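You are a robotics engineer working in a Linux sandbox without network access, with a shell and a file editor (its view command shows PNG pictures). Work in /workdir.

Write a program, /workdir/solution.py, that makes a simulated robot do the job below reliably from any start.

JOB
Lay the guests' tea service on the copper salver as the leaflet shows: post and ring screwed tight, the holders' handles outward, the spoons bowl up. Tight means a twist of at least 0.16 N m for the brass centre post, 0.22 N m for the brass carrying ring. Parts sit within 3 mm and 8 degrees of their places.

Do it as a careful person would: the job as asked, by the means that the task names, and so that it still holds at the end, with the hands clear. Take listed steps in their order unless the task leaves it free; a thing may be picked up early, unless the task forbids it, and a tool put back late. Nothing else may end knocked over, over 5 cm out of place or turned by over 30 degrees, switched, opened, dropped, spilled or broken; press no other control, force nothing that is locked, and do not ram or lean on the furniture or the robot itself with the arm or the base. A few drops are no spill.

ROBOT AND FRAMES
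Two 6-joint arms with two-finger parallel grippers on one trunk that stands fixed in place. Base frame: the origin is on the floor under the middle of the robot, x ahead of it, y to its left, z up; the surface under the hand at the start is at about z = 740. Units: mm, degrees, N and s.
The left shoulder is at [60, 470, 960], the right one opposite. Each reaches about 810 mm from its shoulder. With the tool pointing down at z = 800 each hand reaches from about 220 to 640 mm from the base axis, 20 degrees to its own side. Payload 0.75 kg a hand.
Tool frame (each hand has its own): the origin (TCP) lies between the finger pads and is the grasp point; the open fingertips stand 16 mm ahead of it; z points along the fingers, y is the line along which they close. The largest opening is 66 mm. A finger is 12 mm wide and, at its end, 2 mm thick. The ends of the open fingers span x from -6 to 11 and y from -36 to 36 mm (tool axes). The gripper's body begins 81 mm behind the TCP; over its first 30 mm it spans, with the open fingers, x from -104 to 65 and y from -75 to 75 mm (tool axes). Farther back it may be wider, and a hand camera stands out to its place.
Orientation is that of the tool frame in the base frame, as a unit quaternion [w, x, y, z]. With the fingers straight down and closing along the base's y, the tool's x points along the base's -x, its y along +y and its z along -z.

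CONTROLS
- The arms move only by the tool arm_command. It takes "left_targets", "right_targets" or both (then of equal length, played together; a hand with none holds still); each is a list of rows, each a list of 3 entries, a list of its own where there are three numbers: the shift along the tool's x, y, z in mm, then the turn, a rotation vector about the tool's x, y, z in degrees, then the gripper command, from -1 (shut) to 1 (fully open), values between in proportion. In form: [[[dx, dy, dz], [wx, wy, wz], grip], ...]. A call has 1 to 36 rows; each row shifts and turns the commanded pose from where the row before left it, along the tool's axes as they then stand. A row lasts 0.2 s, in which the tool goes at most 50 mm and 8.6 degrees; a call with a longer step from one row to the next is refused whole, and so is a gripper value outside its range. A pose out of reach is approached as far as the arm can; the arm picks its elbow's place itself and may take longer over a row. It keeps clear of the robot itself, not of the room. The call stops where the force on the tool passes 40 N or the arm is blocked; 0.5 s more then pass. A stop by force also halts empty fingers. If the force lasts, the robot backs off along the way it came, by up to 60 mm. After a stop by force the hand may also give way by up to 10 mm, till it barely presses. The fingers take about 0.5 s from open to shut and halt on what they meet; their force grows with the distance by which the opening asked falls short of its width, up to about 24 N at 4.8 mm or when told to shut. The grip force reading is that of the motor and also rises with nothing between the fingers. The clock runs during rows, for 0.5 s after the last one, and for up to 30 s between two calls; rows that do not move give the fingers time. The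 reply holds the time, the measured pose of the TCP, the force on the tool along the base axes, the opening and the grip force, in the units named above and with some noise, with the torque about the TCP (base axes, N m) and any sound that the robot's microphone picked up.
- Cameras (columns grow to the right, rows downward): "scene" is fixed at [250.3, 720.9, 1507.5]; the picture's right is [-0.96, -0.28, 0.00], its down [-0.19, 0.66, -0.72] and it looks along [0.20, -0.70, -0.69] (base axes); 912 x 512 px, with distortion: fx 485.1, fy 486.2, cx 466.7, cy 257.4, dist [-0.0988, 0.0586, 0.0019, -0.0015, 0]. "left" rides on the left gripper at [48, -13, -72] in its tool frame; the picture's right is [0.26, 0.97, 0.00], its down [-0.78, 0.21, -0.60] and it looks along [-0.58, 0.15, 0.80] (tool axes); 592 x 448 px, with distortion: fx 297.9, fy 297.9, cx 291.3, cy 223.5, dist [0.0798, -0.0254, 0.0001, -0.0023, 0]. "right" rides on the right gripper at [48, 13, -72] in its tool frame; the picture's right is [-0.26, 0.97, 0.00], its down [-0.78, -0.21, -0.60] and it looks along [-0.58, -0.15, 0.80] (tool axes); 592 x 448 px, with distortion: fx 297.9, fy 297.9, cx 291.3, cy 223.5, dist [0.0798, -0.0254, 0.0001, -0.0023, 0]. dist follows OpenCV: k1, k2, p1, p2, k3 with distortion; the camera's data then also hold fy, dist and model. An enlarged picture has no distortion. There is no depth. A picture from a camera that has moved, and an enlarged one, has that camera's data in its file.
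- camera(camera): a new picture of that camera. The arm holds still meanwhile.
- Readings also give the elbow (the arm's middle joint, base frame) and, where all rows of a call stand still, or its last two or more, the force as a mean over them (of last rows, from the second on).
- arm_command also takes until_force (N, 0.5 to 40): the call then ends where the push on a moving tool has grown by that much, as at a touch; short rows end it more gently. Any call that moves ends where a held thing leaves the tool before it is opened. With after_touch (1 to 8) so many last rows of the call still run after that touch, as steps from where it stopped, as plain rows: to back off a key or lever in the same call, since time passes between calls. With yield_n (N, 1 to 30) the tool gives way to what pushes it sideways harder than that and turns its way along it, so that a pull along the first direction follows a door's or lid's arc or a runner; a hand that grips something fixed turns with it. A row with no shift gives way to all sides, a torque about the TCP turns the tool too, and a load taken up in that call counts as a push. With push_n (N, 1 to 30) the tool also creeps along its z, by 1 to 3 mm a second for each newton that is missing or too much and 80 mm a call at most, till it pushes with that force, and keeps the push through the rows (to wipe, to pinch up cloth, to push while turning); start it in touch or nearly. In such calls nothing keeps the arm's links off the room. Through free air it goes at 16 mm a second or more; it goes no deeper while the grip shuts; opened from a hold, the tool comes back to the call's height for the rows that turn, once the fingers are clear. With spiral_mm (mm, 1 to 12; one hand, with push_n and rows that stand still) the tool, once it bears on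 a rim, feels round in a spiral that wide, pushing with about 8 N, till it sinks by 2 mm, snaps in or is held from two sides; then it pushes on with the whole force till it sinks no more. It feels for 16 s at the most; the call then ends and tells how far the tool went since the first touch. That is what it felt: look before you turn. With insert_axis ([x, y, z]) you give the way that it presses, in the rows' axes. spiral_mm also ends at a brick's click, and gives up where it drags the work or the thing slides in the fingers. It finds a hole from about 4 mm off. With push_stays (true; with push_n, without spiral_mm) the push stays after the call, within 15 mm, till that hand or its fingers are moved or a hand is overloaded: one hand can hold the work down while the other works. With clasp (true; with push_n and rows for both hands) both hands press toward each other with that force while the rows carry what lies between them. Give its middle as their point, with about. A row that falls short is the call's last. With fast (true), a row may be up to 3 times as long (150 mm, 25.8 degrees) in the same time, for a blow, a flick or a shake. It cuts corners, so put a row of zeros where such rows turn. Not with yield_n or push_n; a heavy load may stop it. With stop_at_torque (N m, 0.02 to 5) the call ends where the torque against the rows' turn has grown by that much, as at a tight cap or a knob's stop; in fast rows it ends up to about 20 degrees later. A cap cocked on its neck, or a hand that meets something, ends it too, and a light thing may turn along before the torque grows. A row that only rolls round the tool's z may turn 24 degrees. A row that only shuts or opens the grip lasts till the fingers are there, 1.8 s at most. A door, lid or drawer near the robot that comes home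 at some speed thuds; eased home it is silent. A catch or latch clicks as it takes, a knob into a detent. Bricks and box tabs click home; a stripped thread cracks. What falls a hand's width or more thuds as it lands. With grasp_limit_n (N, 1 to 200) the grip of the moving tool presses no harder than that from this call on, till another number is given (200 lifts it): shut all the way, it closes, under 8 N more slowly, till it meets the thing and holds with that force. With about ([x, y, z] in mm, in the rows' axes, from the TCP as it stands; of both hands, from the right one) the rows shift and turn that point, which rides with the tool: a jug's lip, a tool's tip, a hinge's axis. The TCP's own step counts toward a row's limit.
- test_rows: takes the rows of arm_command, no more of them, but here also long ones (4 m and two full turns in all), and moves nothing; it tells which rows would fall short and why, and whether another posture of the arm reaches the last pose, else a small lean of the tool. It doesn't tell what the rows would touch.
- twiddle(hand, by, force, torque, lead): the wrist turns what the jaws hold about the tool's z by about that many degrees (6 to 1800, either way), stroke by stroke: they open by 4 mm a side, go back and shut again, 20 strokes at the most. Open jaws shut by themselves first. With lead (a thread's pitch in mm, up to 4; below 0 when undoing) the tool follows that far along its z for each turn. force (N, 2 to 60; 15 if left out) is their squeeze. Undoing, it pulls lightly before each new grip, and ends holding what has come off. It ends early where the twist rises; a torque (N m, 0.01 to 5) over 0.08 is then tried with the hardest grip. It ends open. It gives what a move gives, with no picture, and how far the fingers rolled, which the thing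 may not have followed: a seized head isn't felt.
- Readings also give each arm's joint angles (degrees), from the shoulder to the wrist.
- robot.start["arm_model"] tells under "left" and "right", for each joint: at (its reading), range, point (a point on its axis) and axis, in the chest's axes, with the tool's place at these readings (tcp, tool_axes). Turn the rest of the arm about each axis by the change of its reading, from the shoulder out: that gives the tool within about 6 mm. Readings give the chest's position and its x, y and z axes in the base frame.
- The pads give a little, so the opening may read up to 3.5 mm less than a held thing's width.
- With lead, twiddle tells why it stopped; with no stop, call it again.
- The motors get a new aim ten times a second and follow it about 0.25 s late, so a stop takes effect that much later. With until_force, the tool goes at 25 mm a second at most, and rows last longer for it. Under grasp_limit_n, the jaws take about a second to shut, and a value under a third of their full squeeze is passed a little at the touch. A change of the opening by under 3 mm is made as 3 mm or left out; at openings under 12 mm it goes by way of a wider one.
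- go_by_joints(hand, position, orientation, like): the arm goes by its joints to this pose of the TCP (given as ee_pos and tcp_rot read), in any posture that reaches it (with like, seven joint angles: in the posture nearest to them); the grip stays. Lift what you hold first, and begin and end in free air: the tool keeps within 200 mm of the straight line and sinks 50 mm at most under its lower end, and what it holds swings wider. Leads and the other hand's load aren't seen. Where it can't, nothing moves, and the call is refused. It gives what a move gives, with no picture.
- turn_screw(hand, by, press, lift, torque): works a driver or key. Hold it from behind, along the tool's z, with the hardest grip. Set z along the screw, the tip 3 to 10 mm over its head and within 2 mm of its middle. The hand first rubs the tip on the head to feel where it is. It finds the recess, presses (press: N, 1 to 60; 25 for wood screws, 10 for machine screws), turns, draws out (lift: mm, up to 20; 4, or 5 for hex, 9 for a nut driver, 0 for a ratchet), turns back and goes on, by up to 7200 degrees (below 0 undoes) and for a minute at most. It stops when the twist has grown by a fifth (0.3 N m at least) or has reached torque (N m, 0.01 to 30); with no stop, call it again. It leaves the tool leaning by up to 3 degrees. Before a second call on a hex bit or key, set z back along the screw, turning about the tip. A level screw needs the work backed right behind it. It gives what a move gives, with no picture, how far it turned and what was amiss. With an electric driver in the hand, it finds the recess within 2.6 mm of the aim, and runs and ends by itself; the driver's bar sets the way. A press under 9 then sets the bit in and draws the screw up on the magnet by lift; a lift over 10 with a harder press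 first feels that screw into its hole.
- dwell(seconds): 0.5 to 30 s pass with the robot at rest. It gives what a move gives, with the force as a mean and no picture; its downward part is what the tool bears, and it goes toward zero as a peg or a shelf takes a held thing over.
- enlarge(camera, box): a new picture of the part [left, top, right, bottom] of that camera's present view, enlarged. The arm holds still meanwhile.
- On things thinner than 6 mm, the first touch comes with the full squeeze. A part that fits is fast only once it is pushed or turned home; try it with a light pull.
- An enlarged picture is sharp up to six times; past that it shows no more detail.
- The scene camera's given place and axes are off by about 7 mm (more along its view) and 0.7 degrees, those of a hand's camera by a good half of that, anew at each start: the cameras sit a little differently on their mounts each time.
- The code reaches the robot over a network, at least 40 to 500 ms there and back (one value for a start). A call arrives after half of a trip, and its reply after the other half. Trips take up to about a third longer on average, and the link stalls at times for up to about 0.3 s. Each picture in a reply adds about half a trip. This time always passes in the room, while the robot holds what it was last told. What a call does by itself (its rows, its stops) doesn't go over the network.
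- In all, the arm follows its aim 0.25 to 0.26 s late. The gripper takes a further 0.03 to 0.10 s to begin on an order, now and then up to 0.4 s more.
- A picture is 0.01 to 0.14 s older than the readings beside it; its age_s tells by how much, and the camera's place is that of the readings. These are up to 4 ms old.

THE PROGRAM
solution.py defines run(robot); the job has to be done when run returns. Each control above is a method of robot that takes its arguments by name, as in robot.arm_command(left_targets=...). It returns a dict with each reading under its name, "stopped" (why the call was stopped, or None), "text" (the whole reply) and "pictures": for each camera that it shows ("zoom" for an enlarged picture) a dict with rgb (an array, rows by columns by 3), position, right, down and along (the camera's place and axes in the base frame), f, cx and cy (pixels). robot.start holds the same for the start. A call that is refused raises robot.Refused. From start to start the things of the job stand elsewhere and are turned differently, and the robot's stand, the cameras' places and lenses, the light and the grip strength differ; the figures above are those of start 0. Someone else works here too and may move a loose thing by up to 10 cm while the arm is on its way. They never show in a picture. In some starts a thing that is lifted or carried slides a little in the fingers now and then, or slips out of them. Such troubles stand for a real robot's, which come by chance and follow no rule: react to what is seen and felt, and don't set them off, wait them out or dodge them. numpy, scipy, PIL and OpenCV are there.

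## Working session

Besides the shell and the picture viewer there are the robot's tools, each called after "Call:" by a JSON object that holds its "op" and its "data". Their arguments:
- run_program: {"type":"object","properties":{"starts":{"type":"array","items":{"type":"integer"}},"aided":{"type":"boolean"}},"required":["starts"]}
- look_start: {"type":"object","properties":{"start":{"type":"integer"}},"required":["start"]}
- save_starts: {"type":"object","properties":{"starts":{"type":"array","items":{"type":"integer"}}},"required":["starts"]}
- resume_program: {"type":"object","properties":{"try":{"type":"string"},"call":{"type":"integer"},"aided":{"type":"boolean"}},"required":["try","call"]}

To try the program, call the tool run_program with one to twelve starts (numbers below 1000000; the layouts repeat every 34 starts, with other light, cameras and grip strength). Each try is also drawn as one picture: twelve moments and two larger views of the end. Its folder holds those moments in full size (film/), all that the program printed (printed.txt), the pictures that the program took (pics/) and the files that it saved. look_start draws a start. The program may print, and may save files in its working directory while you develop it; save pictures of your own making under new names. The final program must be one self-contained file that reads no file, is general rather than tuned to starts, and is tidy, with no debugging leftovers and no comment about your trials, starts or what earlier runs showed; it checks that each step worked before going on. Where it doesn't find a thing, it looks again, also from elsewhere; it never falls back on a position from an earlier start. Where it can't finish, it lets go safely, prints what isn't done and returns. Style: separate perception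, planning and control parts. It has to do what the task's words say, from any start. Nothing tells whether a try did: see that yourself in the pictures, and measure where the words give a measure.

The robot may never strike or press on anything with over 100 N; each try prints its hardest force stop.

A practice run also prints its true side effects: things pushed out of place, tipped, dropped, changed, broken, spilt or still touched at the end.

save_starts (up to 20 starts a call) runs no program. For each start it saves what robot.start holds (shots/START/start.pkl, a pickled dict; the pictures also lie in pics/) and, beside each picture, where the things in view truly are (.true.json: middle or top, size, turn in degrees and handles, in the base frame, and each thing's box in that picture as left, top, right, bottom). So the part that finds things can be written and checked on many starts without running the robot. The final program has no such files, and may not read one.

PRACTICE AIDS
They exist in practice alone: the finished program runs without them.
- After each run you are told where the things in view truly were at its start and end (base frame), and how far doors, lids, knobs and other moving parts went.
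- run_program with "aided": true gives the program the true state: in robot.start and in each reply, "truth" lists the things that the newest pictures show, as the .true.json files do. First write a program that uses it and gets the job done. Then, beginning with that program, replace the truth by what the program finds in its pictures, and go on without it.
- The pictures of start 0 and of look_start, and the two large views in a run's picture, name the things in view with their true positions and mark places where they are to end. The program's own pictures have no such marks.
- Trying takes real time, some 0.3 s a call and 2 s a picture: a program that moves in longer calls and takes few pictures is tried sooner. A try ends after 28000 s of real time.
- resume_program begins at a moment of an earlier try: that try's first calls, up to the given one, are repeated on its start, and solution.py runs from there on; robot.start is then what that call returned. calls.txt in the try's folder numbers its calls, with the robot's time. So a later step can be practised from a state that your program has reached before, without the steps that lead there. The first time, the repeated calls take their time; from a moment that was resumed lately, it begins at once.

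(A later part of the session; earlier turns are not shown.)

```bash
cd /workdir; wc -l src/*.py
```

```text
   197 src/a_geometry.py
   321 src/b_models.py
   694 src/c_perception.py
   525 src/d_planning.py
   209 src/e_control.py
   506 src/f_job.py
  2452 total
```

```bash
cd /workdir; cat src/a_geometry.py src/b_models.py
```

```text
"""Lays the tea service on the copper salver, in the order of the leaflet.

The parts of the program: geometry, the models of the things, perception (edge fitting in the hand cameras, which
also calibrates the arms), planning (grasps, set-downs and paths), control (the soft arms) and the job itself.
Lengths are in mm and angles in radians; a pose is a 4 x 4 matrix in the robot's base frame.
"""
import collections
import functools
import itertools

import cv2
import numpy as np
from scipy.spatial import ConvexHull, cKDTree
from scipy.spatial.transform import Rotation

# ======================================================================================================================
# Geometry
# ======================================================================================================================

DEG = np.pi / 180
X, Y, Z = 0, 1, 2
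UP = np.array([0.0, 0.0, 1.0])


def turn(axis, angle):
    """Pose(s) turned about one of the coordinate axes."""
    angle = np.asarray(angle, float)
    i, j = (axis + 1) % 3, (axis + 2) % 3
    pose = np.zeros(angle.shape + (4, 4))
    pose[..., axis, axis] = pose[..., 3, 3] = 1
    pose[..., i, i] = pose[..., j, j] = np.cos(angle)
    pose[..., j, i] = np.sin(angle)
    pose[..., i, j] = -np.sin(angle)
    return pose


def shift(x=0.0, y=0.0, z=0.0):
    """Pose(s) shifted along the coordinate axes."""
    offset = np.stack(np.broadcast_arrays(x, y, z), -1)
    pose = np.tile(np.eye(4), offset.shape[:-1] + (1, 1))
    pose[..., :3, 3] = offset
    return pose


def to_pose(step):
    """Pose(s) from a shift and a rotation vector, six numbers each."""
    step = np.asarray(step, float)
    pose = shift(step[..., 0], step[..., 1], step[..., 2])
    pose[..., :3, :3] = Rotation.from_rotvec(step[..., 3:].reshape(-1, 3)).as_matrix().reshape(step.shape[:-1] + (3, 3))
    return pose


def to_step(pose):
    """The inverse of to_pose."""
    spin = Rotation.from_matrix(pose[..., :3, :3].reshape(-1, 3, 3)).as_rotvec().reshape(pose.shape[:-2] + (3,))
    return np.concatenate([pose[..., :3, 3], spin], -1)


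def inverse(pose):
    back = np.zeros_like(pose)
    back[..., :3, :3] = np.swapaxes(pose[..., :3, :3], -1, -2)
    back[..., :3, 3:] = -back[..., :3, :3] @ pose[..., :3, 3:]
    back[..., 3, 3] = 1
    return back


def carry(pose, points):
    """One point, or rows of points, moved by the pose(s)."""
    points = np.asarray(points)
    if points.ndim == 1:
        return pose[..., :3, :3] @ points + pose[..., :3, 3]
    return points @ np.swapaxes(pose[..., :3, :3], -1, -2) + pose[..., None, :3, 3]


def turned_about(point, spin):
    """The motion(s) that turn by a rotation vector about a point."""
    motion = to_pose(np.concatenate([np.zeros_like(spin), spin], -1))
    motion[..., :3, 3] = point - (motion[..., :3, :3] @ np.asarray(point, float)[..., None])[..., 0]
    return motion


def norm(vectors):
    return np.sqrt(np.sum(np.square(vectors), -1))


def unit(vectors):
    return vectors / (norm(vectors)[..., None] + 1e-12)


def wrap(angle, period=2 * np.pi):
    return (angle + period / 2) % period - period / 2


def tilt_of(pose):
    return np.arccos(np.clip(pose[..., 2, 2], -1, 1))


def yaw_of(pose):
    return np.arctan2(pose[..., 1, 0], pose[..., 0, 0])


def grid(*ranges):
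    """All combinations of the values, as one flat array for each range."""
    return [axis.ravel() for axis in np.meshgrid(*ranges, indexing="ij")]


def circle(count):
    return np.arange(count) * 2 * np.pi / count


def sparse(points, spacing):
    """One of the points from each cell of a grid."""
    return points[np.unique(np.round(points / spacing), axis=0, return_index=True)[1]]


# The arm: waist, shoulder, elbow, forearm roll, wrist pitch, wrist roll.
SIDE = {"left": 1, "right": -1}
SHOULDER = {hand: np.array([60.0, 470.0 * side, 960.0]) for hand, side in SIDE.items()}
ELBOW_OFFSET, UPPER_ARM, FOREARM, HAND_LENGTH = 59.55, 300.0, 300.0, 199.7
UPPER_SPAN, UPPER_CRANK = np.hypot(ELBOW_OFFSET, UPPER_ARM), np.arctan2(ELBOW_OFFSET, UPPER_ARM)
FULL_OPENING, FINGERTIP = 66.0, 16.0
CAMERA_MOUNT = {
    "left": shift(48.3, -12.8, -72.05) @ turn(Z, -104.86 * DEG) @ turn(X, 36.61 * DEG) @ turn(Z, np.pi),
    "right": shift(48.3, 12.8, -72.67) @ turn(Z, -75.14 * DEG) @ turn(X, 36.61 * DEG) @ turn(Z, np.pi),
}


def joint_frames(hand, q):
    """The frames of the six joints and that of the tool."""
    waist = shift(*SHOULDER[hand]) @ turn(Z, q[..., 0])
    shoulder = waist @ turn(Y, q[..., 1])
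    elbow = shoulder @ shift(ELBOW_OFFSET, 0, UPPER_ARM) @ turn(Y, q[..., 2])
    forearm = elbow @ shift(z=FOREARM) @ turn(Z, q[..., 3])
    wrist = forearm @ turn(Y, q[..., 4])
    roll = wrist @ turn(Z, q[..., 5])
    return waist, shoulder, elbow, forearm, wrist, roll, roll @ shift(z=HAND_LENGTH)


def tool_pose(hand, q):
    return joint_frames(hand, q)[-1]


def joint_axes(frames):
    """A point on each joint's axis, and the direction of that axis."""
    points = np.stack([frame[..., :3, 3] for frame in frames[:6]], -2)
    return points, np.stack([frame[..., :3, axis] for frame, axis in zip(frames, (Z, Y, Y, Z, Y, Z))], -2)


def jacobian(hand, q, point):
    """How a point that rides with the tool shifts, and how the tool turns, for each joint's motion."""
    points, axes = joint_axes(joint_frames(hand, q))
    return np.vstack([np.cross(axes, point - points).T, axes.T])


def weight_torques(hand, q):
    """The torque (N m) that the arm's own weight puts on each joint."""
    frames = joint_frames(hand, q)
    points, axes = joint_axes(frames)
    loads = ((0.8, points[..., 1:3, :].mean(-2), 2), (0.8, points[..., 2:4, :].mean(-2), 3),
             (0.9, carry(frames[-1], [-12.0, 0.0, -110.0]), 6))
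    torques = np.zeros(q.shape)
    for mass, centre, joints in loads:
        levers = np.cross(centre[..., None, :] - points, -9.81e-3 * mass * UP)
        torques[..., :joints] += np.sum(levers * axes, -1)[..., :joints]
    return torques


def lever_of(hand, q):
    """How far out from the shoulder the tool is."""
    return norm((tool_pose(hand, q)[..., :3, 3] - SHOULDER[hand])[..., :2])


def effort(hand, q, mass):
    """The torque (N m) that the shoulder's motor bears with so many kg in the hand."""
    return np.abs(weight_torques(hand, q)[..., 1]) + 9.81e-3 * mass * lever_of(hand, q)


def wrist_of(pose):
    return pose[..., :3, 3] - HAND_LENGTH * pose[..., :3, 2]


def joints_for(hand, pose):
    """The joint angles for the tool pose(s), elbow up; NaN where the arm is too short."""
    reach = wrist_of(pose) - SHOULDER[hand]
    cosine = (np.sum(reach ** 2, -1) - UPPER_SPAN ** 2 - FOREARM ** 2) / (2 * UPPER_SPAN * FOREARM)
    bend = np.arccos(np.where(np.abs(cosine) < 1, cosine, np.nan))
    waist = np.arctan2(reach[..., 1], reach[..., 0])
    shoulder = (np.arctan2(norm(reach[..., :2]), reach[..., 2]) - UPPER_CRANK
                - np.arctan2(FOREARM * np.sin(bend), UPPER_SPAN + FOREARM * cosine))
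    return with_wrist(waist, shoulder, bend + UPPER_CRANK, pose)


def with_wrist(waist, shoulder, elbow, pose):
    """All six joint angles, the last three chosen to give the tool the pose's orientation."""
    rest = turn(Y, -shoulder - elbow) @ turn(Z, -waist) @ pose
    return np.stack(np.broadcast_arrays(waist, shoulder, elbow, np.arctan2(rest[..., 1, 2], rest[..., 0, 2]),
                                        tilt_of(rest), np.arctan2(rest[..., 2, 1], -rest[..., 2, 0])), -1)


# ======================================================================================================================
# Models of the things and of the gripper
# ======================================================================================================================

TABLE_Z, MAT_Z = 740.0, 752.0
MAT_EXTENT = np.array([[-149.0, -359.0], [168.4, 357.4]])      # in the mat's frame, whose origin is under the salver
LEAFLET_FOOT, LEAFLET_SPAN = 198.0, (-260.0, 345.0)            # the strip behind the mat in which the leaflet leans
SALVER_RADIUS, SALVER_FLOOR = 126.0, 4.0
EDGE_SPACING = 1.5


class Piece:
    """A turned piece: its profile (radius, height) runs from below, round the outside, to the top."""

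    def __init__(self, profile, place=np.eye(4), solid=True, clarity=1.0, crease=25 * DEG):
        self.profile, self.place = np.array(profile, float), place
        self.solid, self.clarity, self.crease = solid, clarity, crease
        self.steps = np.diff(self.profile, axis=0)
        self.normals = unit(np.column_stack([self.steps[:, 1], -self.steps[:, 0]]))

    def rims(self):
        """Samples of its circular edges: point, tangent, the normals of both faces, whether sharp, clarity."""
        linear, rows = self.place[:3, :3], []
        for (radius, height), below, above in zip(self.profile[1:-1], self.normals[:-1], self.normals[1:]):
            angle = circle(max(10, int(2 * np.pi * radius * norm(linear[:, 0]) / EDGE_SPACING)))
            out = np.column_stack([np.cos(angle), np.sin(angle), 0 * angle])
            faces = [(out * across + UP * along) @ np.linalg.inv(linear) for across, along in (below, above)]
            sharp = np.full(len(angle), below @ above < np.cos(self.crease))
            rows.append(np.column_stack([carry(self.place, out * radius + UP * height), np.cross(UP, out) @ linear.T,
                                         *faces, sharp, np.full(len(angle), self.clarity)]))
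        return rows

    def flanks(self):
        """Samples along its sides, whose outline depends on the view: radius, height, direction, side, clarity."""
        rows = []
        for start, step in zip(self.profile, self.steps):
            count = int(round(norm(step) / EDGE_SPACING)) if abs(step[1]) > 0.01 else 0
            rows += [(*(start + step * (i + 0.5) / count), *step, side, self.clarity)
                     for i in range(count) for side in (-1, 1)]
        return np.array(rows).reshape(-1, 6)

    def skin(self, spacing):
        points = []
        for start, step in zip(self.profile, self.steps):
            for radius, height in np.linspace(start, start + step, int(norm(step) / spacing) + 1, endpoint=False):
                angle = circle(int(2 * np.pi * radius / spacing) + 2)
                points.append(np.column_stack([radius * np.cos(angle), radius * np.sin(angle), height + 0 * angle]))
        return carry(self.place, np.vstack(points + [[[0, 0, self.profile[-1, 1]]]]))


def rod(start, end, radius):
    """A round bar in the x-z plane."""
    dx, dz = np.subtract(end, start)
    return Piece([(radius, 0), (radius, np.hypot(dx, dz))], shift(start[0], 0, start[1]) @ turn(Y, np.arctan2(dx, dz)))


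def line(start, end, faces=(UP, UP), sharp=True, spacing=EDGE_SPACING):
    """Samples of a straight edge, in the form of Piece.rims."""
    start, end = np.array(start, float), np.array(end, float)
    points = np.linspace(start, end, max(2, int(norm(end - start) / spacing)))
    return np.column_stack([points, np.tile([*unit(end - start), *faces[0], *faces[1], sharp, 1], (len(points), 1))])


class Shape:
    """The edges that a rigid thing shows to a camera, and what it hides from it."""

    def __init__(self, pieces=(), lines=()):
        self.pieces = list(pieces)
        self.rims = np.vstack([rows for piece in self.pieces for rows in piece.rims()] + list(lines))
        self.places = np.array([piece.place for piece in self.pieces]).reshape(-1, 4, 4)
        self.backs = np.linalg.inv(self.places)
        flanks = [np.insert(piece.flanks(), 0, i, 1) for i, piece in enumerate(self.pieces)]
        self.flanks = np.vstack(flanks + [np.zeros((0, 7))])
        self.cones = np.array([(i, *(start - 0.15 * normal), *step) for i, piece in enumerate(self.pieces) if piece.solid
                               for start, step, normal in zip(piece.profile, piece.steps, piece.normals)]).reshape(-1, 5)
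        self.centre = (self.rims[:, :3].min(0) + self.rims[:, :3].max(0)) / 2
        self.radius = norm(self.rims[:, :3] - self.centre).max() + 1

    def edges(self, eye, spacing):
        """The edge samples that are seen from the eye, about `spacing` apart: points, tangents, clarity."""
        rims, flanks = (rows[(np.arange(len(rows)) * 0.618034) % 1 < EDGE_SPACING / spacing]
                        for rows in (self.rims, self.flanks))
        first, second = (np.sum(rims[:, i:i + 3] * (eye - rims[:, :3]), 1) > 0 for i in (6, 9))
        rims = rims[(first != second) | (first & (rims[:, 12] > 0))]
        index = flanks[:, 0].astype(int)
        radius, height, widening, rise, side, clarity = flanks[:, 1:].T
        local = carry(self.backs, eye)[index]
        cosine = (radius + widening / rise * (local[:, 2] - height)) / (norm(local[:, :2]) + 1e-9)
        angle = np.arctan2(local[:, 1], local[:, 0]) + side * np.arccos(np.clip(cosine, -1, 1))
        points, tangents = (np.einsum("nij,nj->ni", self.places[index, :3, :3],
                                      np.column_stack([r * np.cos(angle), r * np.sin(angle), z]))
                            for r, z in ((radius, height), (widening, rise)))
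        outline = np.column_stack([points + self.places[index, :3, 3], tangents, clarity])[np.abs(cosine) < 1]
        samples = np.vstack([rims[:, [0, 1, 2, 3, 4, 5, 13]], outline])
        return samples[~self.hides(samples[:, :3], eye)]

    def hides(self, points, eye):
        """Whether the thing stands between the eye and each of the points."""
        rays = points - eye
        nearest = np.clip(rays @ (self.centre - eye) / np.sum(rays ** 2, 1), 0, 1)
        hidden = norm(eye + nearest[:, None] * rays - self.centre) < self.radius
        if not hidden.any():
            return hidden
        index = self.cones[:, 0].astype(int)
        radius, height, widening, rise = self.cones[:, 1:].T
        rise = np.where(np.abs(rise) < 1e-3, 1e-3, rise)
        ex, ey, ez = carry(self.backs, eye)[index].T
        dx, dy, dz = (rays[hidden] @ self.backs[index, axis, :3].T for axis in (X, Y, Z))
        at_eye, growth = radius + widening / rise * (ez - height), widening / rise * dz
        a, b = dx * dx + dy * dy - growth ** 2 + 1e-12, dx * ex + dy * ey - at_eye * growth
        square = b * b - a * (ex * ex + ey * ey - at_eye ** 2)
        root, end, hit = np.sqrt(np.maximum(square, 0)), 1 - 0.8 / norm(rays[hidden])[:, None], False
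        for along in ((-b - root) / a, (-b + root) / a):
            level = (ez + along * dz - height) / rise
            hit = hit | ((square > 0) & (level >= 0) & (level <= 1) & (along > 0) & (along < end)).any(1)
        hidden[hidden] = hit
        return hidden


class Blocks:
    """A body made of convex blocks, each given by its corners."""

    def __init__(self, blocks):
        self.corners = np.vstack(blocks).astype(float)
        hulls = [ConvexHull(block) for block in blocks]
        self.faces = [np.unique(hull.equations.round(4), axis=0).astype(np.float32) for hull in hulls]
        self.triangles = np.vstack([hull.points[hull.simplices] for hull in hulls])

    def contains(self, points, margin=0.0):
        return np.any([(points @ faces[:, :3].T + faces[:, 3]).max(1) < margin for faces in self.faces], 0)

    def hides(self, points, eye, margin):
        hidden = np.zeros(len(points), bool)
        for faces in self.faces:
            rate = (points - eye) @ faces[:, :3].T
            crossing = (margin - faces[:, :3] @ eye - faces[:, 3]) / np.where(rate == 0, 1e-9, rate)
            enters, leaves = np.where(rate < 0, crossing, 0).max(1), np.where(rate >= 0, crossing, 1).min(1)
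            hidden |= np.maximum(enters, 0) < np.minimum(leaves, 1)
        return hidden

    def skin(self, spacing):
        """Points on its surface, the corners among them."""
        points = []
        for triangle in self.triangles:
            count = int(norm(triangle - np.roll(triangle, 1, 0)).max() / spacing * 2) + 2
            a, b = grid(np.arange(count + 1), np.arange(count + 1))
            points.append(np.column_stack([a, b, count - a - b])[a + b <= count] @ triangle / count)
        points = np.vstack(points)
        return np.vstack([self.corners, sparse(points[~self.contains(points, -0.5)], spacing)])


def box(xs, ys, zs):
    return np.column_stack(grid(xs, ys, zs))


# The finger on the +y side, with y counted from half the opening. Sections: z, least and most x, least and most y.
FINGER_SECTIONS = np.array([(16, -1.6, 8.5, 0.3, 2.3), (-20, -14.2, 16, 3.9, 17.3), (-37, -21, 20, 5.4, 24),
                            (-45, -28, 28, 6, 26), (-55, -29, 29, 7, 26), (-60, -21, 21, 7, 26), (-75, -20, 20, 7, 26)])
FINGER = Blocks([np.vstack([box(row[1:3], row[3:], row[:1]) for row in FINGER_SECTIONS[a:b]])
                 for a, b in ((0, 3), (2, 6), (5, 7))])
FINGER_OUTLINE = [(16, 17.33, -20), (8.46, 2.28, 16), (8.46, 0.57, 16), (-1.54, 0.57, 16), (-20.9, 5.82, -40)]
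GRIPPER_BODY = {hand: Blocks([
    box((-18, 18), (-75, 75), (-98, -74)), box((-30, 30), (-75, 75), (-101, -95)), box((-38, 15), (-22, 22), (-135, -88)),
    box((18, 45), (-9 * side, -18 * side), (-89, -81)),
    np.array([(x, y * side, z) for x, z in ((54, -69), (65, -81), (52, -93), (41, -80)) for y in (-4, -24)]),
    np.array([(x, y, z) for x, z in ((-101, -95), (-111, -117), (-76, -139), (-38, -139), (-38, -116)) for y in (-23, 23)]),
    np.vstack([box((-42, 42), (-20, 20), (-225, -133)), box((-20, 20), (-42, 42), (-225, -133))])])
    for hand, side in SIDE.items()}
FINGER_SKIN, BODY_SKIN = FINGER.skin(5.5), {hand: body.skin(12) for hand, body in GRIPPER_BODY.items()}
FOREARM_SKIN = Piece([(28, -200), (28, 0)]).skin(25)


def on_finger(points, opening):
    """Points of the tool frame, in the frame of the finger on their side."""
    folded = points.copy()
    folded[..., 1] = np.abs(folded[..., 1]) - opening / 2
    return folded


def fingers_hide(points, eye, opening, margin):
    return np.any([FINGER.hides(points * flip - [0, opening / 2, 0], eye * flip - [0, opening / 2, 0], margin)
                   for flip in np.array([[1, 1, 1], [1, -1, 1]])], 0)


def pinch(points, opening):
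    """How wide the fingers stand when they have closed on points of the tool's frame, and where their middle is."""
    low, high, face = (np.interp(-points[:, 2], -FINGER_SECTIONS[:, 0], FINGER_SECTIONS[:, i]) for i in (1, 2, 3))
    caught = (points[:, 2] < FINGERTIP) & (points[:, 0] > low) & (points[:, 0] < high) & (np.abs(points[:, 1]) < opening / 2 + face)
    one, other = (np.max(side * points[caught, 1] - face[caught], initial=-opening) for side in (1, -1))
    return one + other, (one - other) / 2


def fingers_shape(opening):
    outlines = [np.add(FINGER_OUTLINE, [0, opening / 2, 0]) * [1, side, 1] for side in (1, -1)]
    return Shape(lines=[line(a, b, (-UP, -UP)) for outline in outlines for a, b in zip(outline, outline[1:])])


class Site:
    """A place to pinch a thing: the point between the pads, the width, and the ways that the fingers may close.

    `headings` are the directions of the closing line about the thing's axis. `depth` tells how far the fingertips pass
    the point, and `aside` where it lies along the tool's x. `hold` is the cost of an insecure grip, and `swivel` that of
    each radian the tool leans. The grip may come out wider by `slack`, as on a curved wall, and the open fingers have
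    `spare` more room than the width.
    """

    def __init__(self, point, width, headings=(0.0,), depth=11.0, hold=0.0, swivel=0.5, aside=3.0, slack=0.0, spare=16.0):
        self.point, self.width, self.headings, self.depth = np.array(point, float), width, headings, depth
        self.hold, self.swivel, self.aside, self.slack = hold, swivel, aside, slack
        self.opening = min(width + spare, FULL_OPENING)


class Kind:
    """A kind of part. `rests` are its leans when it lies loose, and `period` the turn that maps it onto itself."""

    def __init__(self, name, count, pieces, sites, rests, period=0.0, lines=(), bulk=None, mass=0.08):
        self.name, self.count, self.sites, self.rests, self.period, self.mass = name, count, sites, rests, period, mass
        self.shape = Shape(pieces, lines)
        self.skin, self.fine_skin = (np.vstack([piece.skin(step) for piece in bulk or pieces]) for step in (4.5, 1.8))
        hull = ConvexHull(self.skin)
        self.hull, self.faces = self.skin[hull.vertices], hull.equations[::4]
        self.height = self.skin[:, 2].max()
        self.templates = {}


def make_mat():
    (x0, y0), (x1, y1) = MAT_EXTENT
    corners, lines = np.array([(x0, y0, 0), (x1, y0, 0), (x1, y1, 0), (x0, y1, 0), (x0, y0, 0)]), []
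    for a, b in zip(corners, corners[1:]):
        out, down = unit(np.cross(b - a, UP)), (TABLE_Z - MAT_Z) * UP
        lines += [line(a, b, (UP, out), False), line(a + down, b + down, (-UP, out), False)]
    return Shape([Piece([(0, 0), (11, 0), (11, 32), (4.6, 32), (4.6, 2)], place) for place in STANDS], lines)


def make_salver():
    pieces = [Piece([(0, 0), (119, 0), (126, 14), (122.8, 14), (118, 4), (0, 4)]),
              Piece([(17, 4), (16, 4), (14, 12), (3.9, 12), (3.9, 21), (3, 22), (0, 22)])]
    pieces += [Piece([(25, 0), (24, 0), (24, 7), (21.8, 7), (21, 0)], seat) for seat in SEATS]
    return Shape(pieces + [Piece([(8.4, 0), (7.4, 0), (7.4, 40), (6.1, 40), (5.2, 20)], tube) for tube in TUBES])


def make_holder():
    body = [(0, 0), (20, 0), (20, 9.2), (28, 9.2), (28, 42)]
    bends = [(28, 16.8), (43.8, 18.4), (48.3, 22.7), (48.3, 35.8), (43.8, 40.2), (28, 39.1)]
    handle = [rod(a, b, 2.4) for a, b in zip(bends, bends[1:])]
    walls = [Site([26.7 * np.cos(a), 26.7 * np.sin(a), 37], 2.6, [a, a + np.pi], 6, 1.5, 1.0, slack=3.0, spare=13)
             for a in np.outer([1, -1], [90, 120, 135, 145, 150, 155, 160]).ravel() * DEG]
    return Kind("holder", 4, [Piece(body + [(26.4, 42), (25.5, 40.7), (25.5, 13), (0, 13)])] + handle,
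                [Site((0, 0, 31), 56, circle(24)), Site((0, 0, 36), 56, circle(24), 6, 0.4)] + walls, (0, 90, 180), 2 * np.pi,
                bulk=[Piece(body + [(25.4, 42)])] + handle)


def make_glass():
    body = [(0, 0), (17.6, 0), (22.4, 6), (24.5, 17), (20.8, 45.5), (21.2, 55.5), (24.7, 71.6), (28.6, 86)]
    band = Piece([(27.1, 81.6), (27.5, 81.5), (28.6, 86), (28.2, 86.1), (27.1, 81.6), (27.5, 81.5)], crease=np.pi)
    return Kind("glass", 4, [Piece(body, solid=False, clarity=0.35, crease=np.pi), band],
                [Site((0, 0, 82), 57, depth=12, swivel=1.5), Site((0, 0, 50), 41.5, depth=9, hold=0.7, swivel=0.2)],
                (0, 86, 180), bulk=[Piece(body + [(27, 86)])])


def make_lid():
    profile = [(0, 0), (24, 0), (24, 5.8), (29, 5.8), (29, 7.3), (22.3, 14.2), (13, 18.7), (3.5, 21), (6.5, 25), (6.5, 33),
               (2.5, 37), (0, 37)]
    sites = [Site((0, 0, 29), 13, depth=6), Site((0, 0, 6.6), 58, depth=4, hold=1.5)]
    return Kind("lid", 4, [Piece(profile, crease=33 * DEG)], sites, (0, 131))


def make_post():
    profile = [(0, 0), (13.3, 0), (13.1, 11.6), (7.7, 11.6), (5.7, 19), (5.7, 66), (13.8, 66), (13.8, 80), (3.8, 80),
               (3.8, 123), (3, 124), (0, 124)]
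    return Kind("post", 1, [Piece(profile)], [Site((0, 0, 73), 27.6, aside=0)], (0, 90), mass=0.24)


def make_ring():
    angle = np.arange(14) * np.pi / 6
    hoop = Piece(np.column_stack([16.8 + 3.3 * np.cos(angle), 3.3 * np.sin(angle)]), shift(z=33) @ turn(X, np.pi / 2),
                 crease=np.pi)
    sites = [Site((0, 0, 49.8), 6.6, FLAT, 8, aside=1, spare=24)] + [
        Site((0, 0, 33), 40.2, (0, np.pi), depth, hold, aside=aside)
        for depth, hold, aside in ((12, 0.3, 3.5), (20, 0.7, 3.5), (3, 1.3, 3.5), (3, 1.3, 6))]
    return Kind("ring", 1, [Piece([(4, 2), (5.2, 0), (10.55, 0), (8.7, 12), (5, 16), (0, 16)]), hoop], sites, (0, 99), np.pi)


def make_dish():
    outside, tube = [(0, 0), (26, 0), (34, 7), (38, 22)], [(9, 1.2), (9, 34), (4.2, 34), (4.2, 1)]
    return Kind("dish", 1, [Piece(outside + [(36.7, 22), (33, 7.8), (25.7, 1.2)] + tube, crease=38 * DEG)],
                [Site((0, 0, 27), 18, depth=8)], (0, 158))


def make_spoon():
    angle = np.linspace(-np.pi / 2, np.pi / 2, 11)
    bowl = Piece(np.column_stack([9.4 * np.cos(angle), 89.6 + 15.4 * np.sin(angle)]), np.diag([1, 0.25, 1, 1]), crease=np.pi)
    stem = [(4, 0), (4.5, 28), (2.2, 76)]
    lines = [line((sx * r0, sy * 1.1, z0), (sx * r1, sy * 1.1, z1), ((sx, 0, 0), (0, sy, 0)), False)
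             for (r0, z0), (r1, z1) in zip(stem, stem[1:]) for sx in (1, -1) for sy in (1, -1)]
    lines += [line((-3.5, sy * 1.1, 0), (3.5, sy * 1.1, 0), (-UP, (0, sy, 0)), False) for sy in (1, -1)]
    sites = [Site((0, 0, 90), 4.8, FLAT, 10, spare=27), Site((0, 0, 92), 4.8, FLAT, 5, 1.0, spare=27),
             *(Site((0, 0, 90), 19, (0, np.pi), 2, 6.0, aside=aside) for aside in (0.3, 6.6))]
    return Kind("spoon", 4, [bowl], sites, (0, 90), np.pi, lines, [bowl, Piece(stem, np.diag([1, 0.3, 1, 1]))], 0.02)


FLAT = (np.pi / 2, -np.pi / 2)      # the headings that pinch a thing in the x-z plane by its faces
STANDS = shift(144.6, -135.0 - 42.0 * np.arange(4))
SEATS = turn(Z, circle(4)) @ shift(80, 0, SALVER_FLOOR)
TUBES = turn(Z, circle(4) + np.pi / 4) @ shift(94, 0, SALVER_FLOOR) @ turn(Z, np.pi / 2)
MAT, SALVER = make_mat(), make_salver()
MAT_SKIN, SALVER_SKIN = (np.vstack([piece.skin(4.5) for piece in shape.pieces]) for shape in (MAT, SALVER))
SALVER_SKIN = SALVER_SKIN[SALVER_SKIN[:, 2] > SALVER_FLOOR + 1]
SPOON_SPIN = 0.0        # the leaflet turns the hollow of each bowl along a radius of the salver
POST, DISH, RING, HOLDER = make_post(), make_dish(), make_ring(), make_holder()
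GLASS, LID, SPOON = make_glass(), make_lid(), make_spoon()
# The leaflet: where the things of each kind go in the salver's frame, in the order of its steps.
LAYOUT = {POST: shift(z=[12]), DISH: shift(z=[92]), RING: shift(z=[126]), HOLDER: SEATS, GLASS: SEATS @ shift(z=13),
          LID: SEATS @ shift(z=93.2), SPOON: TUBES}
KINDS = tuple(LAYOUT)
TIGHT = {POST: 0.16, RING: 0.22}        # N m
THREAD_DEPTH = 5.0                      # from where a thread takes hold to where it is home
GLASS_BAND = carry(turn(Z, circle(40)), [28.0, 0, 83.8])
HANDLE_EDGES = np.array([(x, y, 40, 1, 0, 0, 1) for x in np.arange(30, 48) for y in (-2.4, 2.4)])
```

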